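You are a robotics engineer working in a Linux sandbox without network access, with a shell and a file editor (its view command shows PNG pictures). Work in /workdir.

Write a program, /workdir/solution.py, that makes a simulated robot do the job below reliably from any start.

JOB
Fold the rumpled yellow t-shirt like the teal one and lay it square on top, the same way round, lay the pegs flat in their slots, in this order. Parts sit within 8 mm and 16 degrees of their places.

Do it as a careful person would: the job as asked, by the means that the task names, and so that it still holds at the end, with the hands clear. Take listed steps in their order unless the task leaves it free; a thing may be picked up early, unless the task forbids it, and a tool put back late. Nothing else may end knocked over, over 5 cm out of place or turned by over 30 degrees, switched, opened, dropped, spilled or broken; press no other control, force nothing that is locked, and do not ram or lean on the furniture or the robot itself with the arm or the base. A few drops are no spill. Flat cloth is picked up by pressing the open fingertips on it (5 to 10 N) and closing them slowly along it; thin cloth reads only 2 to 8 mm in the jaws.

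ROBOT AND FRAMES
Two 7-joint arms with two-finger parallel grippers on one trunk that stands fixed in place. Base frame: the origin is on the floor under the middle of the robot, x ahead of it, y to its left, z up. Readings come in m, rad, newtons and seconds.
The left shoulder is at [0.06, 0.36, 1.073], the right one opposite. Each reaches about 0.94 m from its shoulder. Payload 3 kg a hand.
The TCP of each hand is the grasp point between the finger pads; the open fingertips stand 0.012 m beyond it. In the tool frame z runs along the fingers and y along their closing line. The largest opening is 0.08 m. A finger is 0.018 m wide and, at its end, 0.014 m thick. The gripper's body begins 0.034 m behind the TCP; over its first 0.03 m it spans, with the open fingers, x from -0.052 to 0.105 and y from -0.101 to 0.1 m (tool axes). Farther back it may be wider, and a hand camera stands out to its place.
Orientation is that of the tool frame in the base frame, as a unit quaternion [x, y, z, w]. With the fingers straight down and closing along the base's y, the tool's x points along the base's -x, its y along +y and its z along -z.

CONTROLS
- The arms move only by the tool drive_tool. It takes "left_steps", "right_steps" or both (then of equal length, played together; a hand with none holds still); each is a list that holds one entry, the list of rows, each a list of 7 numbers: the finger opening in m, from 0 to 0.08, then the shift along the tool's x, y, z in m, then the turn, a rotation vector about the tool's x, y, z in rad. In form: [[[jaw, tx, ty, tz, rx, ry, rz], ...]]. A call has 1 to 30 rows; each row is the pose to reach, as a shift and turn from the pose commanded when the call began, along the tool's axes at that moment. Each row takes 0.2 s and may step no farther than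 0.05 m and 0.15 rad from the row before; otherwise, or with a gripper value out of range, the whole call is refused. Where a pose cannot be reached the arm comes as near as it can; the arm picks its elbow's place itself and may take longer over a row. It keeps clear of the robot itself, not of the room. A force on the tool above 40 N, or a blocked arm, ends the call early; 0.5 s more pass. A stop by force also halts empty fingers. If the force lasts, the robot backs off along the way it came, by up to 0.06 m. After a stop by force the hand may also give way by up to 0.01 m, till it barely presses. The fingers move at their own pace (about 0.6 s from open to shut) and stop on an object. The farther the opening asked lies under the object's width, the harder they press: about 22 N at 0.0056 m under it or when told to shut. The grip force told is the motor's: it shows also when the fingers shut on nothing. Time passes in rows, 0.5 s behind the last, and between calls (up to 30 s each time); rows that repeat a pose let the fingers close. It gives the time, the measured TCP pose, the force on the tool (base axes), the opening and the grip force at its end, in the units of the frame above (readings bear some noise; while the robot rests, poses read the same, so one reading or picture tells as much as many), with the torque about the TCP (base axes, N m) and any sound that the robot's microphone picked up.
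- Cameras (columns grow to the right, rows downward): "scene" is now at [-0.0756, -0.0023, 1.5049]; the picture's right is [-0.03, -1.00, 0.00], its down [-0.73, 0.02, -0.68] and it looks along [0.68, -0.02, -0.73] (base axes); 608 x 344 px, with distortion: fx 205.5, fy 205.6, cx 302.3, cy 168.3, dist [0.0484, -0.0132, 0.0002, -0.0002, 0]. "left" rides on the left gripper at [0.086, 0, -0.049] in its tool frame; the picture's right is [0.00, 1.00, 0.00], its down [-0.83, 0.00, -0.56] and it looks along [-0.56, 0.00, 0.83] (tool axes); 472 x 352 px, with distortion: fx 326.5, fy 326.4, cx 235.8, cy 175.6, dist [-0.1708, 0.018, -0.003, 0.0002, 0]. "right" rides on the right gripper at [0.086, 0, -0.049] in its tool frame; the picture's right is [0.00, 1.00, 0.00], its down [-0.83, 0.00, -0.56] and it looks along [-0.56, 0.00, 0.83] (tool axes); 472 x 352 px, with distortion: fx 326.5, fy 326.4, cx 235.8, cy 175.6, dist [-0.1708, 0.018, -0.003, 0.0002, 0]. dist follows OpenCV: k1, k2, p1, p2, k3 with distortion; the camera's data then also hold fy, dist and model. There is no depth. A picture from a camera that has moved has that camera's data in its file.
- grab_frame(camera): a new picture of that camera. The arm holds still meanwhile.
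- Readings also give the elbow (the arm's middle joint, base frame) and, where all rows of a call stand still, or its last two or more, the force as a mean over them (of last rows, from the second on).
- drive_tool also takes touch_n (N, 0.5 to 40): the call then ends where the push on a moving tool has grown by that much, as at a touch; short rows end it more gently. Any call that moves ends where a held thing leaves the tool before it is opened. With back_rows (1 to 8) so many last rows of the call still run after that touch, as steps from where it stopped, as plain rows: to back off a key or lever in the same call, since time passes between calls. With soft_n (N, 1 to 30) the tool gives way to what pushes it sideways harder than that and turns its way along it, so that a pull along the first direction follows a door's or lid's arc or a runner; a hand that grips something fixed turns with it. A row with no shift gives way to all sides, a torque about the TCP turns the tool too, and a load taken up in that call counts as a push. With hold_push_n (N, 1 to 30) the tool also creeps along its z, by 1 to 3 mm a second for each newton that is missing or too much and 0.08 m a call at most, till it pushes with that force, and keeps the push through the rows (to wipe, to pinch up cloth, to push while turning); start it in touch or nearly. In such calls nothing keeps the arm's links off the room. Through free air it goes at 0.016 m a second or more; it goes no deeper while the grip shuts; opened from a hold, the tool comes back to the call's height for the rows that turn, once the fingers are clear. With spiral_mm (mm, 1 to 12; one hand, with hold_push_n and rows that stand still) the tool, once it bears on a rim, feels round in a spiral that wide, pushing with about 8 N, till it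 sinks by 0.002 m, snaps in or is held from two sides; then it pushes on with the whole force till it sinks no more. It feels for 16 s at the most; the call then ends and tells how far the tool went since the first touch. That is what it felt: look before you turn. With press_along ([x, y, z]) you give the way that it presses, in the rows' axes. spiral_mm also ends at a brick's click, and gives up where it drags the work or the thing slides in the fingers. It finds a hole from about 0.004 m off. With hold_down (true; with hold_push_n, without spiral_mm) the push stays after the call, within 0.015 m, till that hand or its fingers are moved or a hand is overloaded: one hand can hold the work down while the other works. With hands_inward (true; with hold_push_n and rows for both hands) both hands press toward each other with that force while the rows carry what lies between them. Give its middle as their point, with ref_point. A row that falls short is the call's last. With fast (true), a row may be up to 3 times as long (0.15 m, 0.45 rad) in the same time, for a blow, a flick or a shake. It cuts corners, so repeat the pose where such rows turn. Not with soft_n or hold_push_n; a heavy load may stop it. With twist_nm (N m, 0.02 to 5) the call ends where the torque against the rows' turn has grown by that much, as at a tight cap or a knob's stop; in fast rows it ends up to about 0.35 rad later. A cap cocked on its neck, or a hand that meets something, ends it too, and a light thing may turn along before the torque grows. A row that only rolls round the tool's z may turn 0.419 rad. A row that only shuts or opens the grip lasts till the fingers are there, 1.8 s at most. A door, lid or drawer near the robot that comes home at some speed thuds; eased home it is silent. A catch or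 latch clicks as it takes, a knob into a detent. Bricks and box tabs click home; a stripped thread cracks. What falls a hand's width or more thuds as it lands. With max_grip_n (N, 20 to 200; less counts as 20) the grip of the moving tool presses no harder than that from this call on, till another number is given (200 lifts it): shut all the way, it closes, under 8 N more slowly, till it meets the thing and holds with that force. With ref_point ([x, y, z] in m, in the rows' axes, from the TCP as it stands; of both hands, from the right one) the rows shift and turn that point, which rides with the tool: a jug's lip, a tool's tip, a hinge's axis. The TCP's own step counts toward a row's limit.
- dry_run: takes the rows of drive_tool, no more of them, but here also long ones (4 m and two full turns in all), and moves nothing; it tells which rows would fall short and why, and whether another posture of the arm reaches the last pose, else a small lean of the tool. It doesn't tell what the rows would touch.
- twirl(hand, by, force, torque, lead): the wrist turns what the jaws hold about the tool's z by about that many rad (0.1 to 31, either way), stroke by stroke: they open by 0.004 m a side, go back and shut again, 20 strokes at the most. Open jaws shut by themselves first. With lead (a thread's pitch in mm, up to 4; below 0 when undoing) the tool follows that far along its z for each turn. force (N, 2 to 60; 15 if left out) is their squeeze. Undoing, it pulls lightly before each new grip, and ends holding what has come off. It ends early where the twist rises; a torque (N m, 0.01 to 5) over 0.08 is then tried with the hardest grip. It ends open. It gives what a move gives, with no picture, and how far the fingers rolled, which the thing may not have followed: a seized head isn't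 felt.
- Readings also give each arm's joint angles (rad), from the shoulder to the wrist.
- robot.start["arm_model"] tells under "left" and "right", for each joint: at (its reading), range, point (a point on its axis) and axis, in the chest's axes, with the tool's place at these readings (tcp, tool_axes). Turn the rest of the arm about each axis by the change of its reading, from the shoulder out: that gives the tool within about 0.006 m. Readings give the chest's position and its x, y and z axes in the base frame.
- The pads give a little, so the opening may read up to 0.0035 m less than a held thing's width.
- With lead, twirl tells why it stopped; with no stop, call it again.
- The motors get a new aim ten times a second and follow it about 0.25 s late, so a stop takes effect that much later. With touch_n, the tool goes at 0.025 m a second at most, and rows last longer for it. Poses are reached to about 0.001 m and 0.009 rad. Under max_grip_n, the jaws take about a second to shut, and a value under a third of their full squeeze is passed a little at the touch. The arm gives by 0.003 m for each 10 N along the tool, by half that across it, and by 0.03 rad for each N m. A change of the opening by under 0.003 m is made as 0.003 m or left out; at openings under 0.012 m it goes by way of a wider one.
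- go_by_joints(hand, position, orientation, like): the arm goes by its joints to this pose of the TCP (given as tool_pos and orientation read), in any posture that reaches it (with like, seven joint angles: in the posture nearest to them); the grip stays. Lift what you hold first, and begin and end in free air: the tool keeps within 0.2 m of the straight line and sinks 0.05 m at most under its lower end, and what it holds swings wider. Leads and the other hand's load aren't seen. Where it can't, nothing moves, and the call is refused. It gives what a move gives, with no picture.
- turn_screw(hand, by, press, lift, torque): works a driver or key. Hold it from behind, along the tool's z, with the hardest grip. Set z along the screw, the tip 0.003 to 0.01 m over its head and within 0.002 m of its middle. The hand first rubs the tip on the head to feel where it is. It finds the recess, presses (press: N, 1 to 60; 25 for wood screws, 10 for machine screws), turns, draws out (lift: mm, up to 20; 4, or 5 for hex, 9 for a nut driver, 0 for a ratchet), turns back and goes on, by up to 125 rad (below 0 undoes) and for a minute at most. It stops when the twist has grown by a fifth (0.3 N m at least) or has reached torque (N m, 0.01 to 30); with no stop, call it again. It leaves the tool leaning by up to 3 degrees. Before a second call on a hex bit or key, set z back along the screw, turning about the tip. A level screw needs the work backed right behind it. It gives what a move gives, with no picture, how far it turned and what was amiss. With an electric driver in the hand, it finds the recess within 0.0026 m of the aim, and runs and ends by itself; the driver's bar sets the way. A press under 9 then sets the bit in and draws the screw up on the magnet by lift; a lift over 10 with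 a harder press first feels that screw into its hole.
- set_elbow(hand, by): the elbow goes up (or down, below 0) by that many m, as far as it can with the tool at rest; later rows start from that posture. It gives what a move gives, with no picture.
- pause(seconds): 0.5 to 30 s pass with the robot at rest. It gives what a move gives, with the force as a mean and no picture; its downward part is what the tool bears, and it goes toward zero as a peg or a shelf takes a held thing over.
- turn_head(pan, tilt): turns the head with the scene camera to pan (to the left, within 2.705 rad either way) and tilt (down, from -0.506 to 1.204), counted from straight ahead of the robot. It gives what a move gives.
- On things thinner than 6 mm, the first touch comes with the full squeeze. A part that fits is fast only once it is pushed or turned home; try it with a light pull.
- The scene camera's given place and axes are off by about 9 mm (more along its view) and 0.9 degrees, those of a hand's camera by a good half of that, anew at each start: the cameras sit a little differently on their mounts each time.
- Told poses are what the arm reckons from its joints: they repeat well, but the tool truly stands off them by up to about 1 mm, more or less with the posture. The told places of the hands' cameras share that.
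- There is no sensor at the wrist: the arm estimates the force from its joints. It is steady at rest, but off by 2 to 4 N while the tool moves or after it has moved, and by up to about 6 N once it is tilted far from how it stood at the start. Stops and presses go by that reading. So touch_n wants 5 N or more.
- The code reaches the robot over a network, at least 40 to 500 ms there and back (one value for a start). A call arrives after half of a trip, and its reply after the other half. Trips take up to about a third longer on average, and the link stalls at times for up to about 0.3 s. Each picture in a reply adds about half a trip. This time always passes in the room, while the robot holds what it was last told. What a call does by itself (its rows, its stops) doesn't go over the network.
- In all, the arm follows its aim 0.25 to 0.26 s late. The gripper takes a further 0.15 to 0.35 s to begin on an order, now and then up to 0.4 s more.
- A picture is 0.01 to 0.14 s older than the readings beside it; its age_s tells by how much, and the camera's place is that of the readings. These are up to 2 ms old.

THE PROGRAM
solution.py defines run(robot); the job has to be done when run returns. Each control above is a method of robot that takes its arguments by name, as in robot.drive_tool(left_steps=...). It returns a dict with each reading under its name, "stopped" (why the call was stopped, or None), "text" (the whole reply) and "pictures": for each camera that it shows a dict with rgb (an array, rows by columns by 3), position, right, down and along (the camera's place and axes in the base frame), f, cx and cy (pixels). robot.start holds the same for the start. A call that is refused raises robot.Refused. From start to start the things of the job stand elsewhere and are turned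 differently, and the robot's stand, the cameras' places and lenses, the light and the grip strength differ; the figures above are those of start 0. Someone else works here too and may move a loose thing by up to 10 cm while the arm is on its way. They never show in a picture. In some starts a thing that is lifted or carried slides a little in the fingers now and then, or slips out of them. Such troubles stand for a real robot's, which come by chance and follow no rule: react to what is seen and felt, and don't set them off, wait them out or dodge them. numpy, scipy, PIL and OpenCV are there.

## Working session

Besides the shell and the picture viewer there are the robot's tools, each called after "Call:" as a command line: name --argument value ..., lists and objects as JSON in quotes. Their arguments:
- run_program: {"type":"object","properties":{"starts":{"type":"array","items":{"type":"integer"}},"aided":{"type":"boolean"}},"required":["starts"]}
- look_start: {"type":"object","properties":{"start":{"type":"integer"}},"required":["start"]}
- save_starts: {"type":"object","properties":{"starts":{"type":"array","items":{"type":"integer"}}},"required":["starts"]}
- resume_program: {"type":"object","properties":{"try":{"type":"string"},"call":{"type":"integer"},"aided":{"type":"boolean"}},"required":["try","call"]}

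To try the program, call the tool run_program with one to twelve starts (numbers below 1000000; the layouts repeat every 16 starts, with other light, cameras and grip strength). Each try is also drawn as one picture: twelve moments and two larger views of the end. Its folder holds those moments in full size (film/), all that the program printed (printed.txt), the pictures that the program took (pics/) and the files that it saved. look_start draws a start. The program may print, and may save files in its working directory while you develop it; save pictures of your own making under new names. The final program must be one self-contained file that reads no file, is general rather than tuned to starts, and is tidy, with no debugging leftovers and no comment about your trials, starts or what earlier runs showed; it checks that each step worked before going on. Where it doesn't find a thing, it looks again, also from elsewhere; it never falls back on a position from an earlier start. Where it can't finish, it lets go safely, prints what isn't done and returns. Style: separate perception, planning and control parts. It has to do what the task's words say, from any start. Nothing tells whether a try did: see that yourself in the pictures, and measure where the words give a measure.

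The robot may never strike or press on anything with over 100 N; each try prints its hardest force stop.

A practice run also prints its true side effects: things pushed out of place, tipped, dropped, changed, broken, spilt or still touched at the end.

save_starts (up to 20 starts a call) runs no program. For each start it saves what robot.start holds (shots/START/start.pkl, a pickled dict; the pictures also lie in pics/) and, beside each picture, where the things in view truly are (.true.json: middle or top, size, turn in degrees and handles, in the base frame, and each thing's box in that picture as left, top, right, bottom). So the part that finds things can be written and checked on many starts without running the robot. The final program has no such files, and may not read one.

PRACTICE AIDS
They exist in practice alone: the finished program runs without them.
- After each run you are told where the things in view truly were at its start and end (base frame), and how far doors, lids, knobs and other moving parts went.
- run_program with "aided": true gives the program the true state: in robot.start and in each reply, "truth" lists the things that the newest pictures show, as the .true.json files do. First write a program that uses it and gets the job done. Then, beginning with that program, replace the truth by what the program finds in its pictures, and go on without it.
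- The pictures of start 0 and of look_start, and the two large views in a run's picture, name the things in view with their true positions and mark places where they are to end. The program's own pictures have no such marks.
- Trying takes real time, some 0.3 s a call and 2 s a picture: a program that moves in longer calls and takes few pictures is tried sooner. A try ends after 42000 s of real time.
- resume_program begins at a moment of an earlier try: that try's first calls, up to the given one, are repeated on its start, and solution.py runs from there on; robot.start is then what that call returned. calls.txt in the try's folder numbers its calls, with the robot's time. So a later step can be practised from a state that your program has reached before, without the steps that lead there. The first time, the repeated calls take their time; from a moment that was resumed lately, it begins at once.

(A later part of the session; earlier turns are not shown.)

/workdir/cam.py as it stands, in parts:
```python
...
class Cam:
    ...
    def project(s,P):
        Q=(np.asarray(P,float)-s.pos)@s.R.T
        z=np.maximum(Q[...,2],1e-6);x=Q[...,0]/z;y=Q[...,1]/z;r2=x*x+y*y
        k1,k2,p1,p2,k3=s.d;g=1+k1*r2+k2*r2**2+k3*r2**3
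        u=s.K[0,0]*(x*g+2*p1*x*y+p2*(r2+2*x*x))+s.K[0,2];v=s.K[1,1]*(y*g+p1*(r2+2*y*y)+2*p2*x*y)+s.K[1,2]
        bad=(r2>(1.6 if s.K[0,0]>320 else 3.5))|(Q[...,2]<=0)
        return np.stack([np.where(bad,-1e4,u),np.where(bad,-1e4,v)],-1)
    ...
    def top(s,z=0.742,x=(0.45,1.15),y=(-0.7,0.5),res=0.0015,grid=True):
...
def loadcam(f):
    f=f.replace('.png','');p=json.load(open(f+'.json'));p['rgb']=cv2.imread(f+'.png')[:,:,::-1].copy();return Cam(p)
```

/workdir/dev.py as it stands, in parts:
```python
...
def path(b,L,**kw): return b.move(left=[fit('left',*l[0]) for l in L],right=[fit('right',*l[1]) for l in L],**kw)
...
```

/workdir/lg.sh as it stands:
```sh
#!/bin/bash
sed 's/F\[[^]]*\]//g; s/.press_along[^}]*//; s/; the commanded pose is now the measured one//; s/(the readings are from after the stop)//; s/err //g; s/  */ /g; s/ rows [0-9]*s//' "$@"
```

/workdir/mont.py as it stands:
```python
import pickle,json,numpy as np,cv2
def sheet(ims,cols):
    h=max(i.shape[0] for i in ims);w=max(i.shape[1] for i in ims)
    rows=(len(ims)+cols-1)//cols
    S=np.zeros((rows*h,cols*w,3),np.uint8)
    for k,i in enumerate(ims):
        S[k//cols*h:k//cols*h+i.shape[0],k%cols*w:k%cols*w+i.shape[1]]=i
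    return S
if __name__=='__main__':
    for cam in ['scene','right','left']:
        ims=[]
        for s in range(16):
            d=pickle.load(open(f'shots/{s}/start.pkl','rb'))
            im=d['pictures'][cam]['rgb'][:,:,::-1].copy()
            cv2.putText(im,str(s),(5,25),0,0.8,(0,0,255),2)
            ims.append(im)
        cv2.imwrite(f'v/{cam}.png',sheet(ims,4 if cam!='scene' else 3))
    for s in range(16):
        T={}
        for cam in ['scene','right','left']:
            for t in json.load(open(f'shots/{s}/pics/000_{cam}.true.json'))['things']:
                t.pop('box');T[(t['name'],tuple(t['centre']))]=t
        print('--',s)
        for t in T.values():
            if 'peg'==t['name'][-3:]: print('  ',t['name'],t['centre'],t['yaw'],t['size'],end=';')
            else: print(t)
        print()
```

View /workdir/v/a.png

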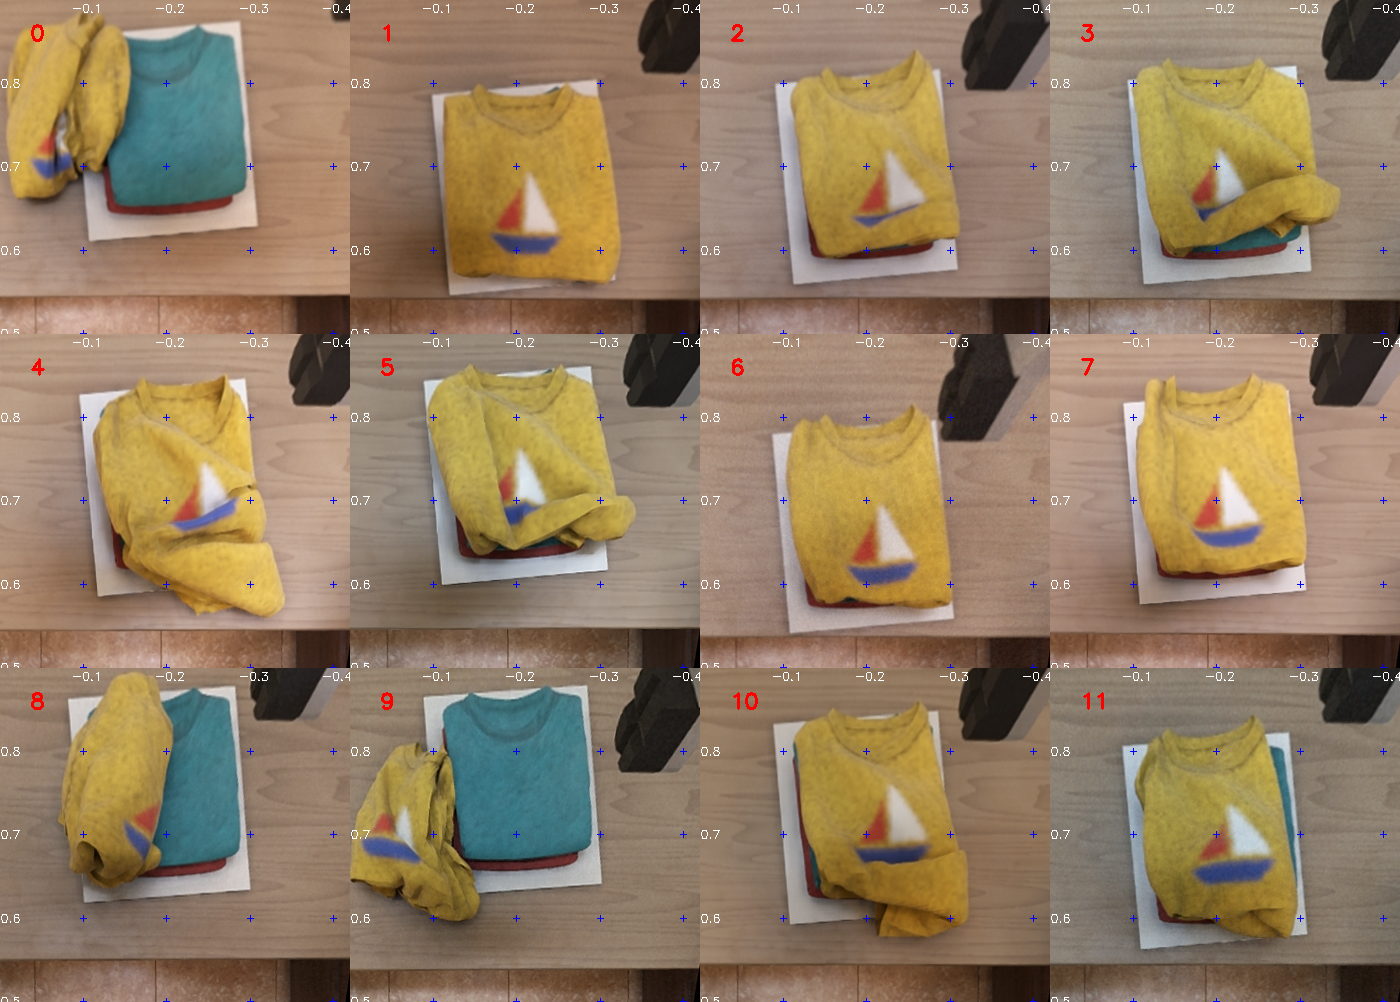

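```bash
cd /workdir
for s in 0 1 2 3 4 5 6 7 8 9 10 11; do echo -n "$s "; grep -E "^\{'name': 'white" runs/018_start$s/log.txt | grep -o "'centre': [^]]*\|'yaw': [-0-9.]*" | tr '\n' ' '; grep -E "^off|^\[\('fold" runs/018_start$s/log.txt | head -2 | cut -c1-150| tr '\n' ' '; echo; done; ./lg.sh runs/018_start5/log.txt | grep -v "^{\|^teal" | cut -c1-190
```

```text
0 'centre': [0.779, -0.497, 0.743 'yaw': -93.0 off -0.031524687618314326 [('folded tea', [0.775, -0.207], -84.0), ('folded red', [0.776, -0.201], -87.0), ('white laun', [0.772, -0.204], -85.0)] 
1 'centre': [0.753, -0.458, 0.743 'yaw': -72.0 off 0.00873067727552966 [('folded tea', [0.705, -0.213], -84.0), ('folded red', [0.705, -0.205], -86.0), ('white laun', [0.702, -0.21], -85.0)] 
2 'centre': [0.728, -0.506, 0.743 'yaw': -90.0 off -0.006399997584031687 [('folded tea', [0.719, -0.211], -84.0), ('folded red', [0.72, -0.204], -86.0), ('white laun', [0.716, -0.208], -85.0)] 
3 'centre': [0.726, -0.423, 0.743 'yaw': -89.0 off -0.008056361443535637 [('folded tea', [0.719, -0.212], -84.0), ('folded red', [0.72, -0.205], -87.0), ('white laun', [0.716, -0.209], -85.0)] 
4 'centre': [0.757, -0.506, 0.743 'yaw': -90.0 off -0.017534300337513724 [('folded tea', [0.747, -0.209], -84.0), ('folded red', [0.748, -0.202], -86.0), ('white laun', [0.744, -0.206], -85.0)] 
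5 'centre': [0.777, -0.442, 0.743 'yaw': -88.0 off -0.029954307655756747 [('folded tea', [0.76, -0.209], -84.0), ('folded red', [0.76, -0.202], -86.0), ('white laun', [0.757, -0.206], -85.0)] 
6 'centre': [0.727, -0.47, 0.743 'yaw': -83.0 off 0.003472561019831148 [('folded tea', [0.705, -0.213], -84.0), ('folded red', [0.705, -0.206], -86.0), ('white laun', [0.702, -0.21], -85.0)] 
7 'centre': [0.766, -0.45, 0.743 'yaw': -82.0 off -0.013875443021892031 [('folded tea', [0.74, -0.21], -84.0), ('folded red', [0.74, -0.203], -86.0), ('white laun', [0.737, -0.207], -85.0)] 
8 'centre': [0.761, -0.496, 0.743 'yaw': -102.0 off -0.038563228960733054 [('folded tea', [0.777, -0.206], -85.0), ('folded red', [0.777, -0.2], -87.0), ('white laun', [0.774, -0.203], -86.0)] 
9 'centre': [0.771, -0.485, 0.743 'yaw': -108.0 off -0.05391197298452273 [('folded tea', [0.801, -0.204], -85.0), ('folded red', [0.802, -0.198], -87.0), ('white laun', [0.798, -0.201], -86.0)] 
10 'centre': [0.764, -0.498, 0.743 'yaw': -90.0 off -0.020896847816091874 [('folded tea', [0.755, -0.209], -84.0), ('folded red', [0.755, -0.202], -86.0), ('white laun', [0.752, -0.205], -85.0)] 
11 'centre': [0.757, -0.465, 0.743 'yaw': -77.0 off -0.0005125663049048972 [('folded tea', [0.721, -0.213], -84.0), ('folded red', [0.721, -0.206], -86.0), ('white laun', [0.718, -0.21], -85.0)] 
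00:52:22
[2.6] 10 | r [ 0.62 -0.45 1.08] 0mm 0deg o0.08 e-0.37,1.36
[6.7] 12 | l [ 0.64 -0.039 1.021] 1mm 0deg o0.08 e0.24,1.27
[9.9] 8 | l [ 0.7 -0.001 0.92 ] 1mm 0deg o0.0357 e0.28,1.28 | r [ 0.82 -0.24 0.92] 0mm 0deg o0.0357 e-0.30,1.26
[12.3] 6 | l [ 0.76 -0.042 0.759] 2mm 0deg o0.0353 e0.23,1.12 | r [ 0.871 -0.223 0.758] 1mm 0deg o0.0357 e-0.29,1.11
[14.7] 2 {'hold_push_n': 7} | l [ 0.76 -0.043 0.758] 1mm 0deg o0.0028 e0.23,1.12 | r [ 0.873 -0.222 0.757] 2mm 0deg o0.0028 e-0.29,1.11
[22.0] 29 | l [0.87 0.15 0.796] 4mm 0deg o0.0028 e0.29,1.13 | r [ 0.87 -0.27 0.797] 3mm 1deg o0.0028 e-0.30,1.15
[24.2] 1 | l [0.87 0.15 0.796] 0mm 0deg o0.0397 e0.29,1.13 | r [ 0.87 -0.27 0.796] 1mm 0deg o0.0397 e-0.30,1.15
[28.0] 12 | l [ 0.54 -0.019 1.119] 1mm 1deg o0.0797 e0.28,1.36 | r [ 0.602 -0.379 1.001] 2mm 0deg o0.0397 e-0.36,1.38
[32.9] 16 | l [0.778 0.074 0.758] 1mm 1deg o0.0397 e0.24,1.12 | r [ 0.791 -0.207 0.758] 2mm 0deg o0.0397 e-0.30,1.16
[39.9] 3 {'hold_push_n': 7} | l [0.779 0.073 0.755] 3mm 0deg o0.0047 e0.24,1.12 | r [ 0.791 -0.207 0.756] 2mm 1deg o0.0047 e-0.30,1.15
[45.2] 23 | l [ 0.823 -0.07 1.036] 5mm 1deg o0.0043 e0.24,1.20 | r [ 0.546 -0.07 1.037] 3mm 1deg o0.0043 e-0.30,1.38
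[49.4] 14 | l [0.821 0.148 0.774] 2mm 0deg o0.004 e0.34,1.13 | r [0.546 0.15 0.776] 2mm 0deg o0.0043 e-0.13,1.17
[51.4] 1 | l [0.821 0.149 0.774] 1mm 0deg o0.0301 e0.34,1.13 | r [0.545 0.151 0.776] 2mm 0deg o0.0301 e-0.13,1.17
[52.5] 2 | l [0.82 0.163 0.853] 1mm 0deg o0.0301 e0.36,1.19 | r [0.545 0.165 0.856] 1mm 0deg o0.0301 e-0.13,1.20
[56.7] 17 | r [ 0.62 -0.449 1.002] 2mm 0deg o0.08 e-0.38,1.37
[58.9] 8 | l [0.599 0.051 1.079] 1mm 0deg o0.08 e0.32,1.33
fold 1.0642655813687434 0.16031620553359685 len 0.22327768143135496
[61.0] 2 | l [0.561 0.099 1.08 ] 1mm 0deg o0.08 e0.33,1.36
off -0.029954307655756747
[64.3] 13 | r [ 0.811 -0.578 0.754] 2mm 0deg o0.08 e-0.45,1.07
[68.5] 17 | r [ 0.746 -0.332 0.755] 1mm 0deg o0.08 e-0.34,1.21
[70.2] 5 | r [ 0.748 -0.363 0.904] 1mm 0deg o0.08 e-0.35,1.28
[74.0] 12 | r [ 0.602 -0.48 1. ] 2mm 0deg o0.08 e-0.38,1.38 | l [ 0.596 -0.123 1.098] 17mm 0deg o0.08 e0.17,1.18
 SHORT ['left hand out of reach, approached as far as the arm can: row 12 (row 12: the arm is stretched; short by 0.017 m and 0.0 rad)', "left joints allow a turn about the tool's z of: [4.5
[('folded tea', [0.76, -0.209], -84.0), ('folded red', [0.76, -0.202], -86.0), ('white laun', [0.757, -0.206], -85.0)]
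[77.6] 8 | l [0.702 0.16 0.949] 2mm 0deg o0.08 e0.37,1.30
[82.8] 19 | l [0.783 0.144 0.762] 0mm 0deg o0.0701 e0.36,1.12 | r [ 0.786 -0.025 0.764] 2mm 0deg o0.0701 e-0.25,1.11
[85.3] 3 {'hold_push_n': 7} | l [0.783 0.142 0.758] 5mm 1deg o0.0071 e0.36,1.12 | r [ 0.788 -0.024 0.759] 5mm 1deg o0.0062 e-0.25,1.10
op 0.07 dh -0.024 back -0.1325
[90.4] 20 | l [ 0.651 -0.032 1.158] 3mm 1deg o0.0068 e0.38,1.32 | r [ 0.812 -0.086 1.156] 5mm 1deg o0.0059 e-0.31,1.26
UNREACHABLE left [ 0.67475701 -0.35118925 0.941 ]
[96.6] 25 | l [ 0.674 -0.343 0.946] 31mm 61deg o0.0068 e0.12,1.02 | r [ 0.844 -0.334 0.94 ] 41mm 0deg o0.0056 e-0.38,1.18
 SHORT ['left hand out of reach, approached as far as the arm can: row 16 (row 16: the arm is stretched; short by 0.01 m and 0.07 rad)', "left joints allow a turn about the tool's z of: [1.9
FELL SHORT
[100.9] 16 | l [ 0.656 -0.168 0.862] 45mm 2deg o0.0065 e0.15,1.22 | r [ 0.824 -0.139 0.855] 34mm 2deg o0.0056 e-0.34,1.12
 SHORT ['left hand out of reach, approached as far as the arm can: row 14 (row 14: the arm would meet the other arm; short by 0.012 m and 0.017 rad)', "left joints allow a turn about the too
FELL SHORT
[102.4] 1 | l [ 0.656 -0.168 0.862] 0mm 0deg o0.0245 e0.15,1.22 | r [ 0.823 -0.139 0.855] 1mm 0deg o0.0245 e-0.34,1.12
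[103.5] 2 | l [ 0.639 -0.131 0.905] 1mm 0deg o0.0245 e0.18,1.27 | r [ 0.823 -0.129 0.914] 1mm 0deg o0.0245 e-0.33,1.14
[105.6] 7 | l [0.501 0.121 1.001] 1mm 0deg o0.08 e0.34,1.39
[110.3] 20 | r [ 0.601 -0.482 0.999] 2mm 0deg o0.08 e-0.42,1.38
[112.8] 7 | l [ 0.592 -0.138 1.092] 25mm 1deg o0.08 e0.16,1.19
 SHORT ['left hand out of reach, approached as far as the arm can: row 7 (row 7: the arm is stretched; short by 0.025 m and 0.017 rad)', "left joints allow a turn about the tool's z of: [4.3
rect [ 0.749 -0.208] [0.217 0.198] 12.0 out [0.007 0.017] [0.013 0.003]
[115.5] 5 | l [ 0.5 -0.121 0.921] 1mm 0deg o0.08 e0.17,1.32
[119.2] 9 stopped in row 9 (left hand): the arm was blocked (forearm on something outside) | l [0.455 0.17 1.028] 77mm 5deg o0.08 e0.43,1.39
 SHORT ["left joints allow a turn about the tool's z of: [4.887, -1.571]", 'the left forearm leant on something, up to 222 N', 'hardest press of base, trunk or arm so far: 215 N', 'stops so 
off -0.0008189691362997453
[123.1] 16 | r [ 0.743 -0.065 0.756] 1mm 0deg o0.08 e-0.24,1.08
[127.2] 17 | r [ 0.772 -0.313 0.757] 1mm 0deg o0.08 e-0.38,1.15
[128.8] 5 | r [ 0.771 -0.282 0.905] 1mm 0deg o0.08 e-0.37,1.22
[132.3] 13 | r [ 0.62 -0.449 1.08 ] 1mm 0deg o0.08 e-0.42,1.36
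[('folded tea', [0.782, -0.437], -86.0), ('folded red', [0.782, -0.431], -89.0), ('white laun', [0.779, -0.434], -87.0)]
01:30:01
```

```bash
cd /workdir; python3 - <<'EOF'
import cv2,glob,numpy as np,re
from cam import *
from mont import sheet
ims=[]
for k in (-2,-1):
  for s in (1,2,6,7):
    fs=[f for f in sorted(glob.glob(f'runs/018_start{s}/pics/*_left.png')) if '/000_' not in f]
    if k==-2: im=loadcam(fs[k]).top(z=0.805,x=(0.54,0.88),y=(-0.36,-0.06),res=0.0008)
    else: im=cv2.imread(fs[k])[::-1,::-1][:, 50:425].copy()
    cv2.putText(im,str(s),(30,40),0,.7,(0,0,255),2);ims.append(im)
cv2.imwrite('v/a.png',sheet(ims,4))
EOF
for s in 1 2 6 7 11; do grep "^teal" runs/018_start$s/log.txt | cut -c1-420; done
```

```text
teal [ 0.705 -0.213] 6.0 {'name': 'yellow t-shirt', 'centre': [0.67, -0.206, 0.798], 'corners': [[0.57, -0.312, 0.785], [0.792, -0.29, 0.796], [0.784, -0.104, 0.804], [0.573, -0.117, 0.807]], 'top_z': 0.821, 'own_corners': [[0.746, -0.174, 0.789], [0.719, -0.223, 0.793], [0.668, -0.178, 0.788], [0.698, -0.205, 0.794]], 'lies_open': 0.32, 'neck': [0.797, -0.2, 0.789]}
teal [ 0.719 -0.211] 6.0 {'name': 'yellow t-shirt', 'centre': [0.698, -0.209, 0.803], 'corners': [[0.617, -0.298, 0.825], [0.837, -0.256, 0.809], [0.788, -0.108, 0.802], [0.592, -0.148, 0.815]], 'top_z': 0.839, 'own_corners': [[0.779, -0.182, 0.789], [0.762, -0.195, 0.799], [0.699, -0.147, 0.788], [0.74, -0.232, 0.802]], 'lies_open': 0.27, 'neck': [0.821, -0.206, 0.79]}
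teal [ 0.705 -0.213] 6.0 {'name': 'yellow t-shirt', 'centre': [0.684, -0.207, 0.801], 'corners': [[0.582, -0.303, 0.806], [0.813, -0.281, 0.799], [0.787, -0.116, 0.806], [0.586, -0.145, 0.813]], 'top_z': 0.832, 'own_corners': [[0.771, -0.17, 0.789], [0.735, -0.194, 0.802], [0.682, -0.15, 0.789], [0.722, -0.211, 0.799]], 'lies_open': 0.28, 'neck': [0.808, -0.211, 0.789]}
teal [ 0.74 -0.21] 6.0 {'name': 'yellow t-shirt', 'centre': [0.717, -0.201, 0.803], 'corners': [[0.623, -0.294, 0.818], [0.843, -0.283, 0.795], [0.828, -0.118, 0.818], [0.615, -0.136, 0.822]], 'top_z': 0.835, 'own_corners': [[0.786, -0.171, 0.791], [0.779, -0.207, 0.8], [0.735, -0.155, 0.789], [0.759, -0.209, 0.797]], 'lies_open': 0.29, 'neck': [0.842, -0.194, 0.789]}
teal [ 0.721 -0.213] 6.0 {'name': 'yellow t-shirt', 'centre': [0.681, -0.208, 0.805], 'corners': [[0.573, -0.283, 0.811], [0.843, -0.247, 0.798], [0.816, -0.131, 0.797], [0.595, -0.148, 0.819]], 'top_z': 0.842, 'own_corners': [[0.672, -0.256, 0.796], [0.662, -0.153, 0.794], [0.699, -0.126, 0.788], [0.748, -0.213, 0.809]], 'lies_open': 0.27, 'neck': [0.824, -0.196, 0.789]}
```

View /workdir/v/a.png

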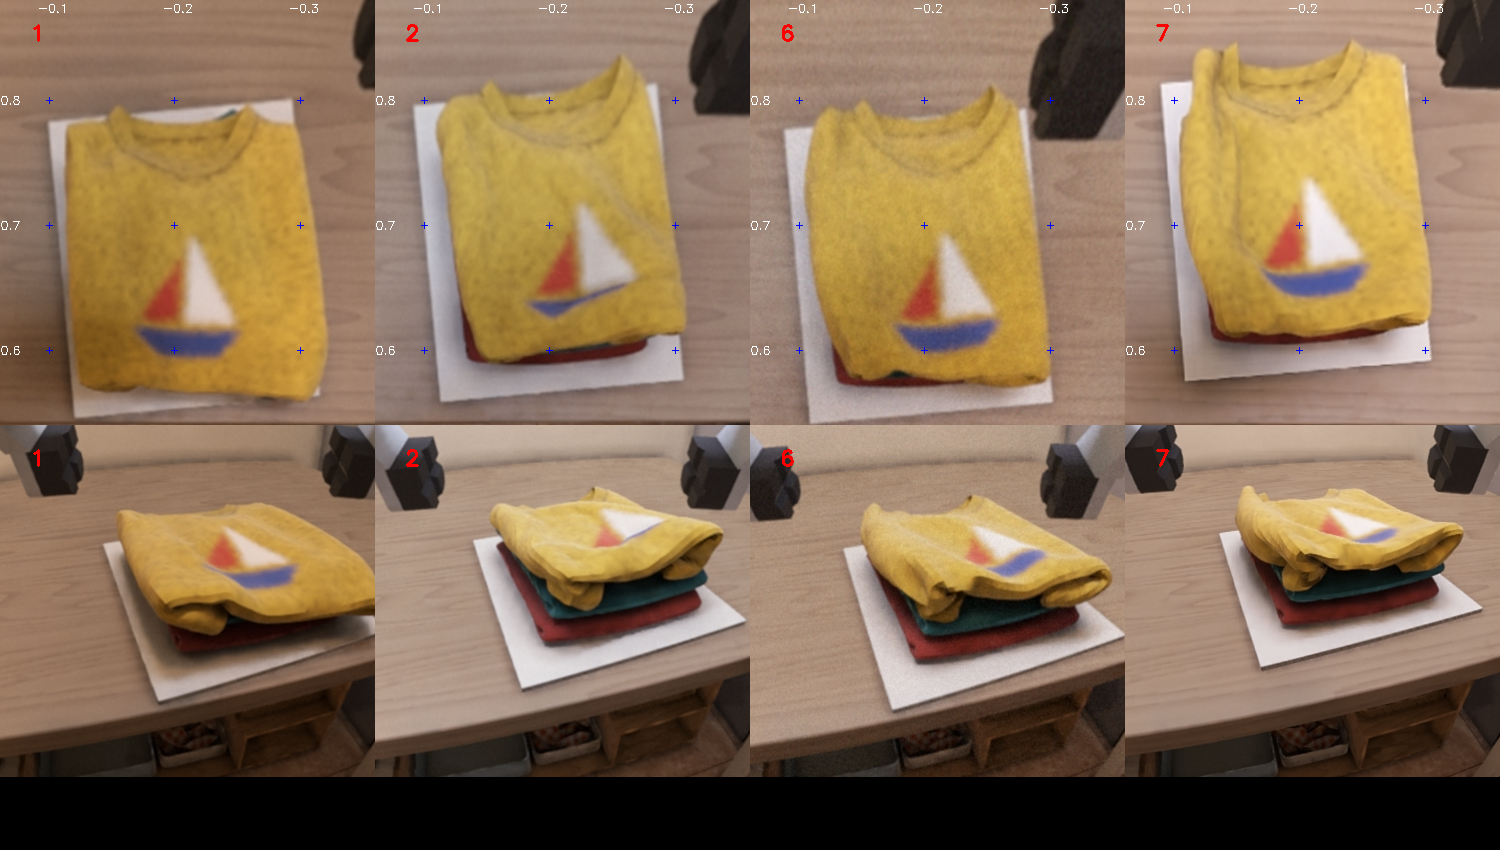

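View /workdir/runs/018_start6/film.png

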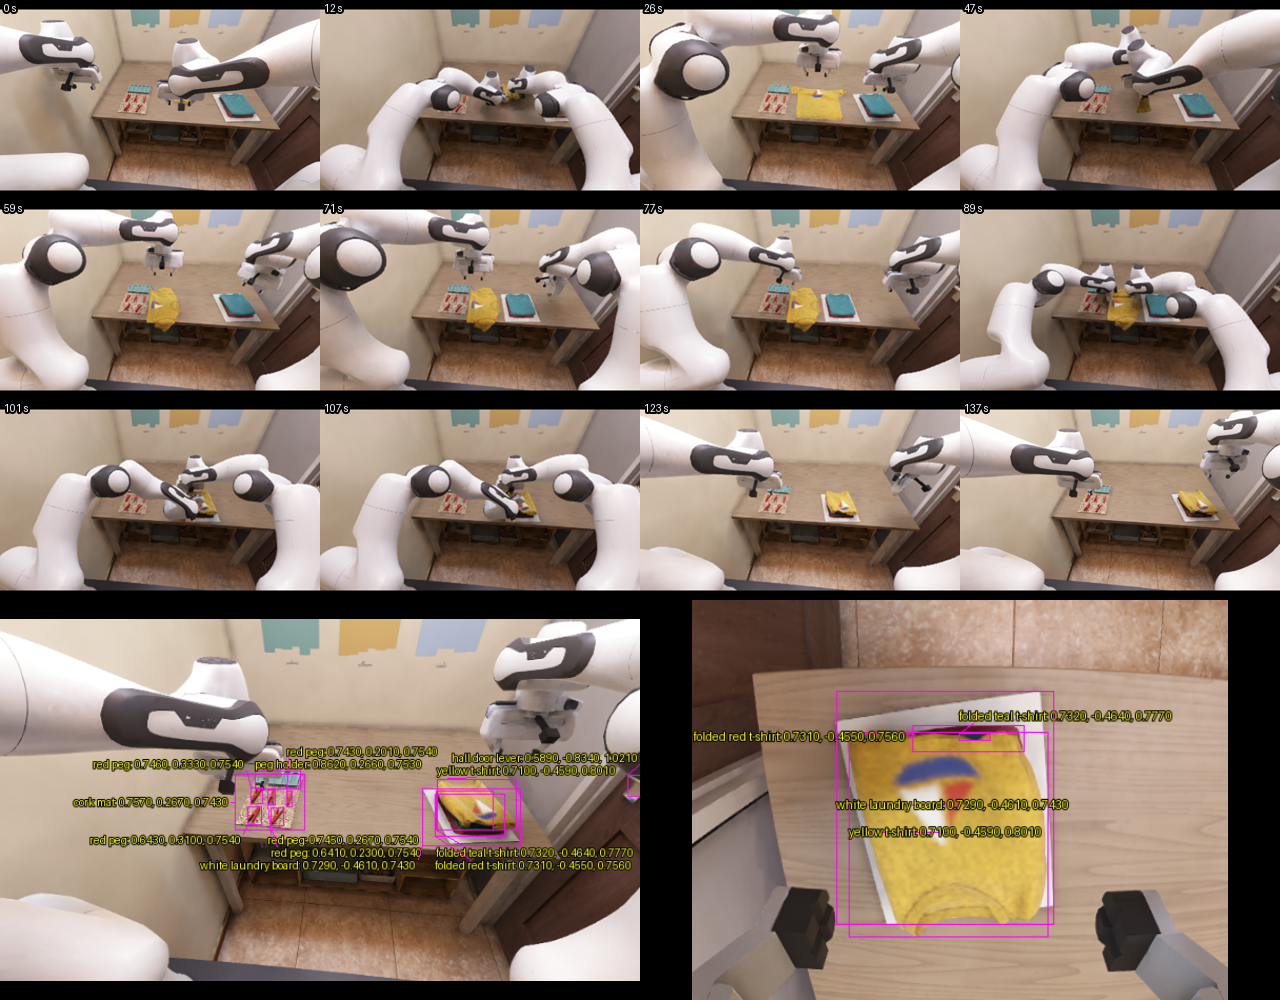

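```bash
cd /workdir
python3 - <<'EOF'
import cv2,glob,numpy as np,re
from cam import *
from mont import sheet
ims=[]
for s in (1,7):
  for n in ('005_left','007_left','008_right'):
    f=f'runs/018_start{s}/pics/{n}.png'
    im=loadcam(f).top(z=0.745,x=(0.68,0.98),y=(-0.30,0.04),res=0.0007)
    for p in [(0.762,-0.043),(0.875,-0.222)]: cv2.drawMarker(im,(int((0.04-p[1])/.0007),int((0.98-p[0])/.0007)),(0,0,255),1,10)
    ims.append(im)
cv2.imwrite('v/a.png',sheet(ims,3))
EOF
```

```text
(no output)
```

View /workdir/v/a.png

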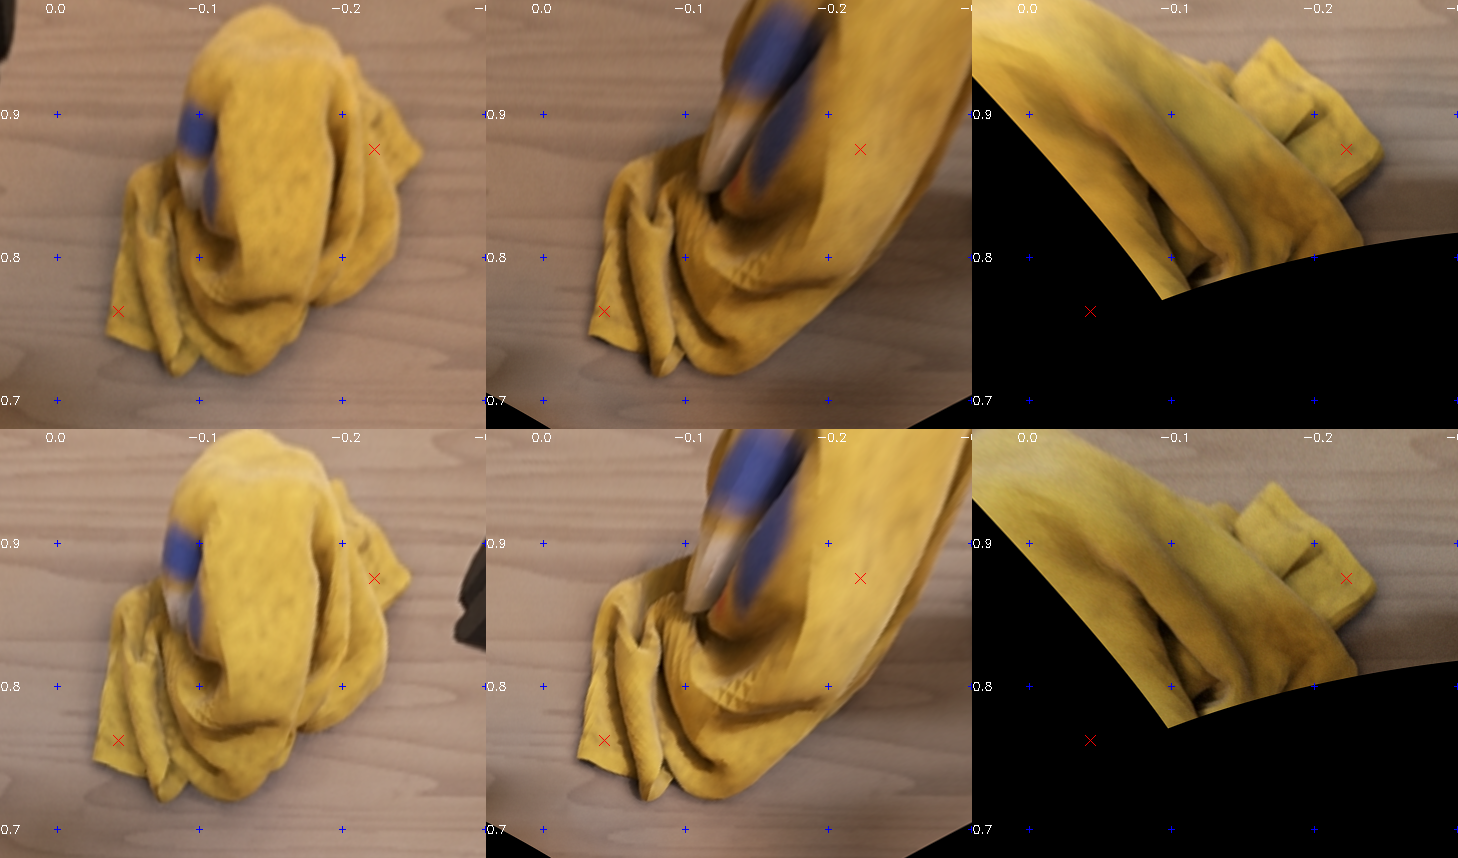

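```bash
cd /workdir; cat runs/009_start0/solution.py; ls runs/009_start0/pics | grep png | tr '\n' ' '; cat runs/009_start0/pics/000_left.json; ls runs/009_start0
```

```text
import sys; sys.path.insert(0,'/workdir')
from dev import *
def run(robot):
    log_to_file()
    b = Bot(robot); s=start_no(); print(time.strftime('%X'))
    mat=thing(robot.start,'cork')['centre']
    m=np.array([mat[0]-0.01,mat[1],0.746])
    b.move(right=([0.50,-0.30,1.10],grot(0,0)))
    for yaw,lean,d in [(0,-15,0.36),(55,-12,0.33),(0,12,0.33),(-55,-12,0.33)]:
        b.move(left=view(m,yaw,lean,d));b.grab('left')
    b.move(left=([0.36,0.36,1.15],grot(0,0)))
    for yaw,lean,d in [(45,15,0.42),(90,10,0.40),(15,10,0.40)]:
        b.move(right=view(m+[0,-0.04,0],yaw,lean,d));b.grab('right')
    b.move(right=([0.50,-0.30,1.10],grot(0,0)))
    b.move(left=view(m,0,-15,0.36));rep=robot.grab_frame(camera='left')
    pegs=things(rep,'red peg');ho=thing(rep,'peg holder');print(pegs,ho)
    a=np.radians(ho['yaw']);u=np.array([np.cos(a),np.sin(a)]);hy=ho['yaw']+90
    lean=10;up=np.array([0,0,0.05]);gz=[0.007,0.009,0.005][s%3]
    b.move(left=view([*ho['centre'][:2],0.761],hy,0,0.2));b.grab('left')
    for k,pg in enumerate(sorted(pegs,key=lambda t:-t['centre'][1])):
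        yaw=(pg['yaw']+90)%180-90;R=grot(yaw,lean)
        b.jaw['left']=0.04
        p,_=tip_pose(pg['centre'][:2],R,0.746+gz)
        b.move(left=(p+up,R));b.grab('left')
        b.move(left=[(p+up*.2,R),(p,R)],hold=1)
        b.grip(left=0.0,**({'max_grip_n':20} if s%2 else {}))
        b.move(left=(p+up*.8,R));rep=robot.grab_frame(camera='left');print(things(rep,'red peg'))
        R=grot(hy,lean);xy=np.array(ho['centre'][:2])+u*0.034*(k-2)
        p,_=tip_pose(xy,R,0.7615)
        b.move(left=[(p+up*.6,R),(p+[0,0,gz+0.004],R)],hold=1);b.grab('left')
        b.move(left=(p,R),touch_n=6)
        b.grip(left=b.last['left_opening']+0.007)
        b.move(left=(p+up,R));rep=robot.grab_frame(camera='left');print(things(rep,'red peg'))
    b.jaw['left']=0.08
    b.move(left=view([*ho['centre'][:2],0.761],hy,0,0.2));b.grab('left')
    b.move(left=view(m,0,-15,0.36));rep=robot.grab_frame(camera='left');print(things(rep,'red peg'),thing(rep,'peg holder'))
    b.move(left=([0.55,0.1,1.0],grot(0,25)),right=([0.75,-0.25,1.0],grot(0,0)))
    b.move(right=([0.75,-0.06,0.93],grot(0,0)))
    for x in (0.55,0.59,0.61,0.625):
        b.move(left=([x,-0.06,0.93],grot(0,25)),touch_n=8)
    b.grab('scene')
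    b.move(left=([0.50,0.15,1.0],grot(0,25)))
    print(time.strftime('%X'))
000_left.png 000_right.png 000_scene.png 003_left.png 006_left.png 008_left.png 011_left.png 015_right.png 017_right.png 020_right.png 024_left.png 026_left.png 028_left.png 033_left.png 036_left.png 041_left.png 043_left.png 048_left.png 051_left.png 055_left.png 058_left.png 062_left.png 065_left.png 069_left.png 072_left.png 076_left.png 079_left.png 084_left.png 086_left.png 091_left.png 093_left.png 098_left.png 100_left.png 103_left.png 111_scene.png {"position": [0.3933, 0.3252, 1.0781], "right": [0.0007, 1.0, 0.0027], "down": [0.8253, -0.0021, 0.5647], "along": [0.5647, 0.0018, -0.8253], "f": 326.5, "cx": 235.8, "cy": 175.6, "fy": 326.4, "dist": [-0.1708, 0.018, -0.003, 0.0002, 0], "model": "radial", "age_s": 0.04}calls.txt
film
film.png
log.txt
pics
printed.txt
solution.py
```

```bash
cd /workdir; python3 - <<'EOF'
import cv2,glob,numpy as np,re
from cam import *
from mont import sheet
ims=[]
for n in ('024_left','026_left','028_left','033_left','036_left','043_left','100_left','103_left','015_right'):
    im=cv2.imread(f'runs/009_start0/pics/{n}.png');cv2.putText(im,n,(5,20),0,.6,(255,0,0),2);ims.append(im)
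cv2.imwrite('v/a.png',sheet(ims,3))
EOF
```

```text
(no output)
```

View /workdir/v/a.png

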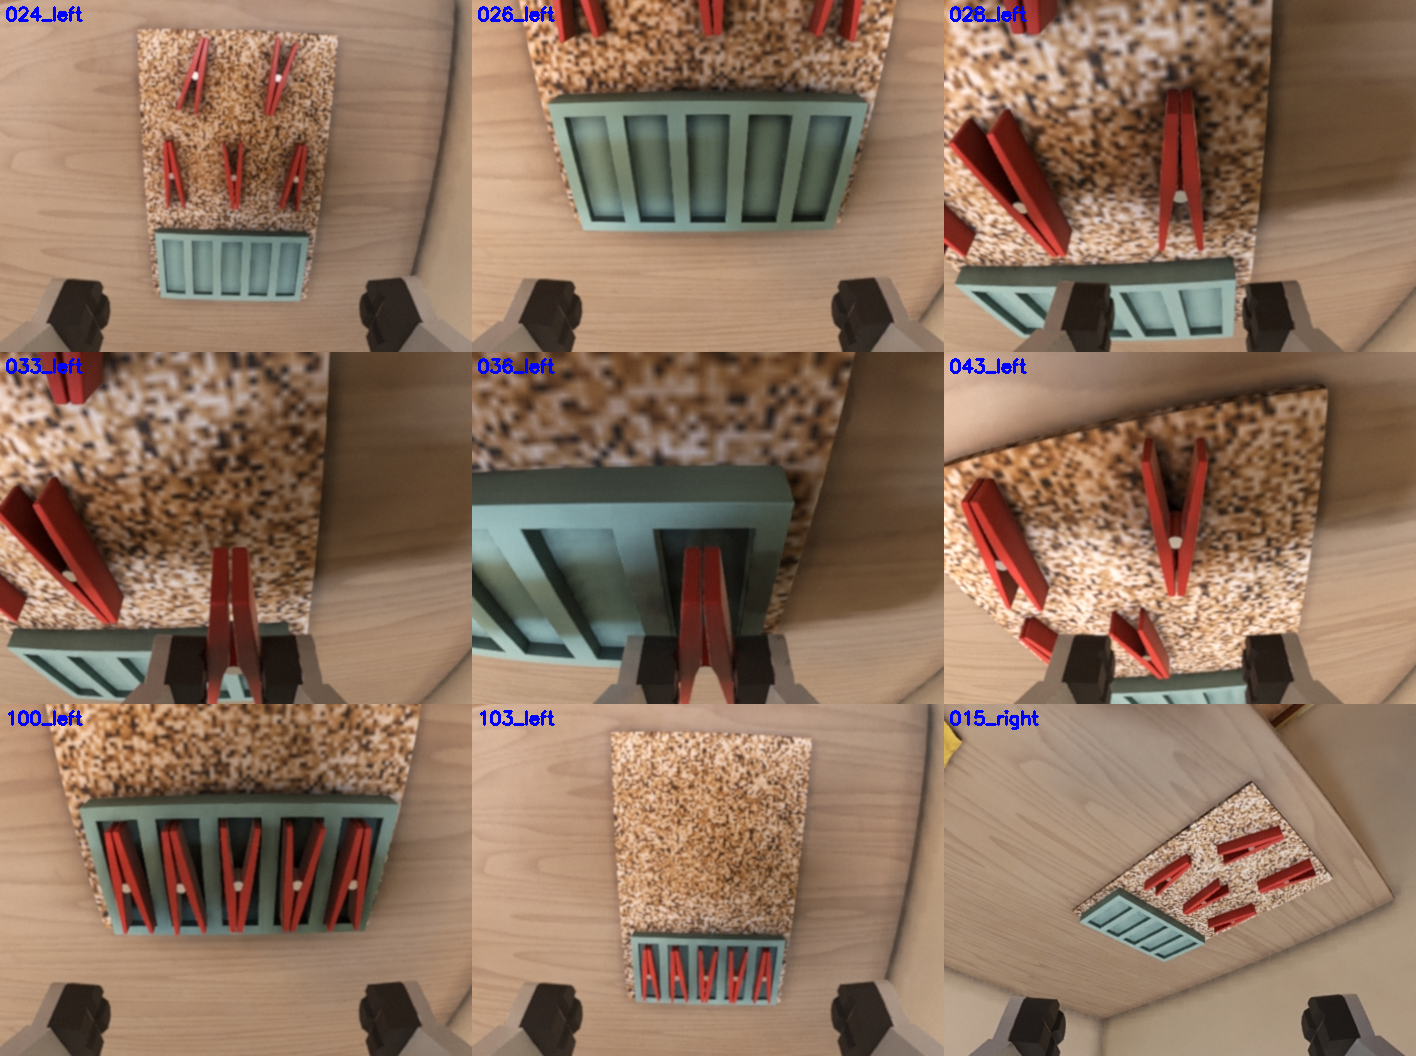

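```bash
cd /workdir; cat > colstat.py <<'EOF'
import cv2,glob,numpy as np,re
from cam import *
def f(c,p,r=2):
    u,v=np.round(c.project(np.array(p))).astype(int);q=c.rgb[v-r:v+r+1,u-r:u+r+1].reshape(-1,3).mean(0)+4
    return np.array([np.log(q[0]/q[1]),np.log(q[1]/q[2]),q[1]])
T={}
for s in range(12):
    L=open(f'runs/018_start{s}/log.txt').read()
    bd=eval(re.search(r"^\{'name': 'white.*",L,re.M).group(0));c=np.array(bd['centre']);a=np.radians(bd['yaw']+90)
    r=loadcam(f'runs/018_start{s}/pics/002_right.png');u=np.array([np.cos(a),np.sin(a),0])
    for k,v in dict(wood=f(r,[0.6,-0.3,0.74]),teal=f(r,c+[0,0,0.045]),board=f(r,c-u*0.13+[0,0,0.003],1)).items():T.setdefault('R '+k,[]).append(v)
    l=loadcam(f'runs/018_start{s}/pics/005_left.png')
    for k,v in dict(wood=f(l,[0.68,-0.1,0.74]),yellow=f(l,[0.82,-0.13,0.8]),ydark=f(l,[0.77,-0.13,0.76])).items():T.setdefault('L '+k,[]).append(v)
    l=loadcam(f'runs/018_start{s}/pics/030_left.png')
    for k,v in dict(cork=f(l,[0.70,0.235,0.746],4),flat=f(l,[0.62,0.05,0.745])).items():T.setdefault('L '+k,[]).append(v)
for k,v in T.items():print(k.ljust(10),np.round(np.min(v,0),2),np.round(np.max(v,0),2))
for s in (0,2,3):
    l=loadcam(f'runs/009_start{s}/pics/026_left.png');im=l.rgb.astype(float)+4
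    print([np.round([np.log(q[0]/q[1]),np.log(q[1]/q[2]),q[1]],2) for q in (im[107,236],im[160,236],im[20,232],im[300,236])])
EOF
python3 colstat.py; python3 - <<'EOF'
import cv2,glob,numpy as np,re,sys
sys.path.insert(0,'/workdir')
from cam import *
from mont import sheet
ims=[]
for s in range(12):
    im=loadcam(f'/workdir/runs/018_start{s}/pics/002_right.png').top(z=0.746,x=(0.54,1.0),y=(-0.72,-0.26),res=0.0013)
    ims.append(im)
cv2.imwrite('/workdir/v/a.png',sheet(ims,4))
EOF
```

```text
Traceback (most recent call last):
  File "/workdir/colstat.py", line 14, in <module>
    l=loadcam(f'runs/018_start{s}/pics/030_left.png')
  File "/workdir/cam.py", line 32, in loadcam
    f=f.replace('.png','');p=json.load(open(f+'.json'));p['rgb']=cv2.imread(f+'.png')[:,:,::-1].copy();return Cam(p)
                                       ~~~~^^^^^^^^^^^
FileNotFoundError: [Errno 2] No such file or directory: 'runs/018_start3/pics/030_left.json'
```

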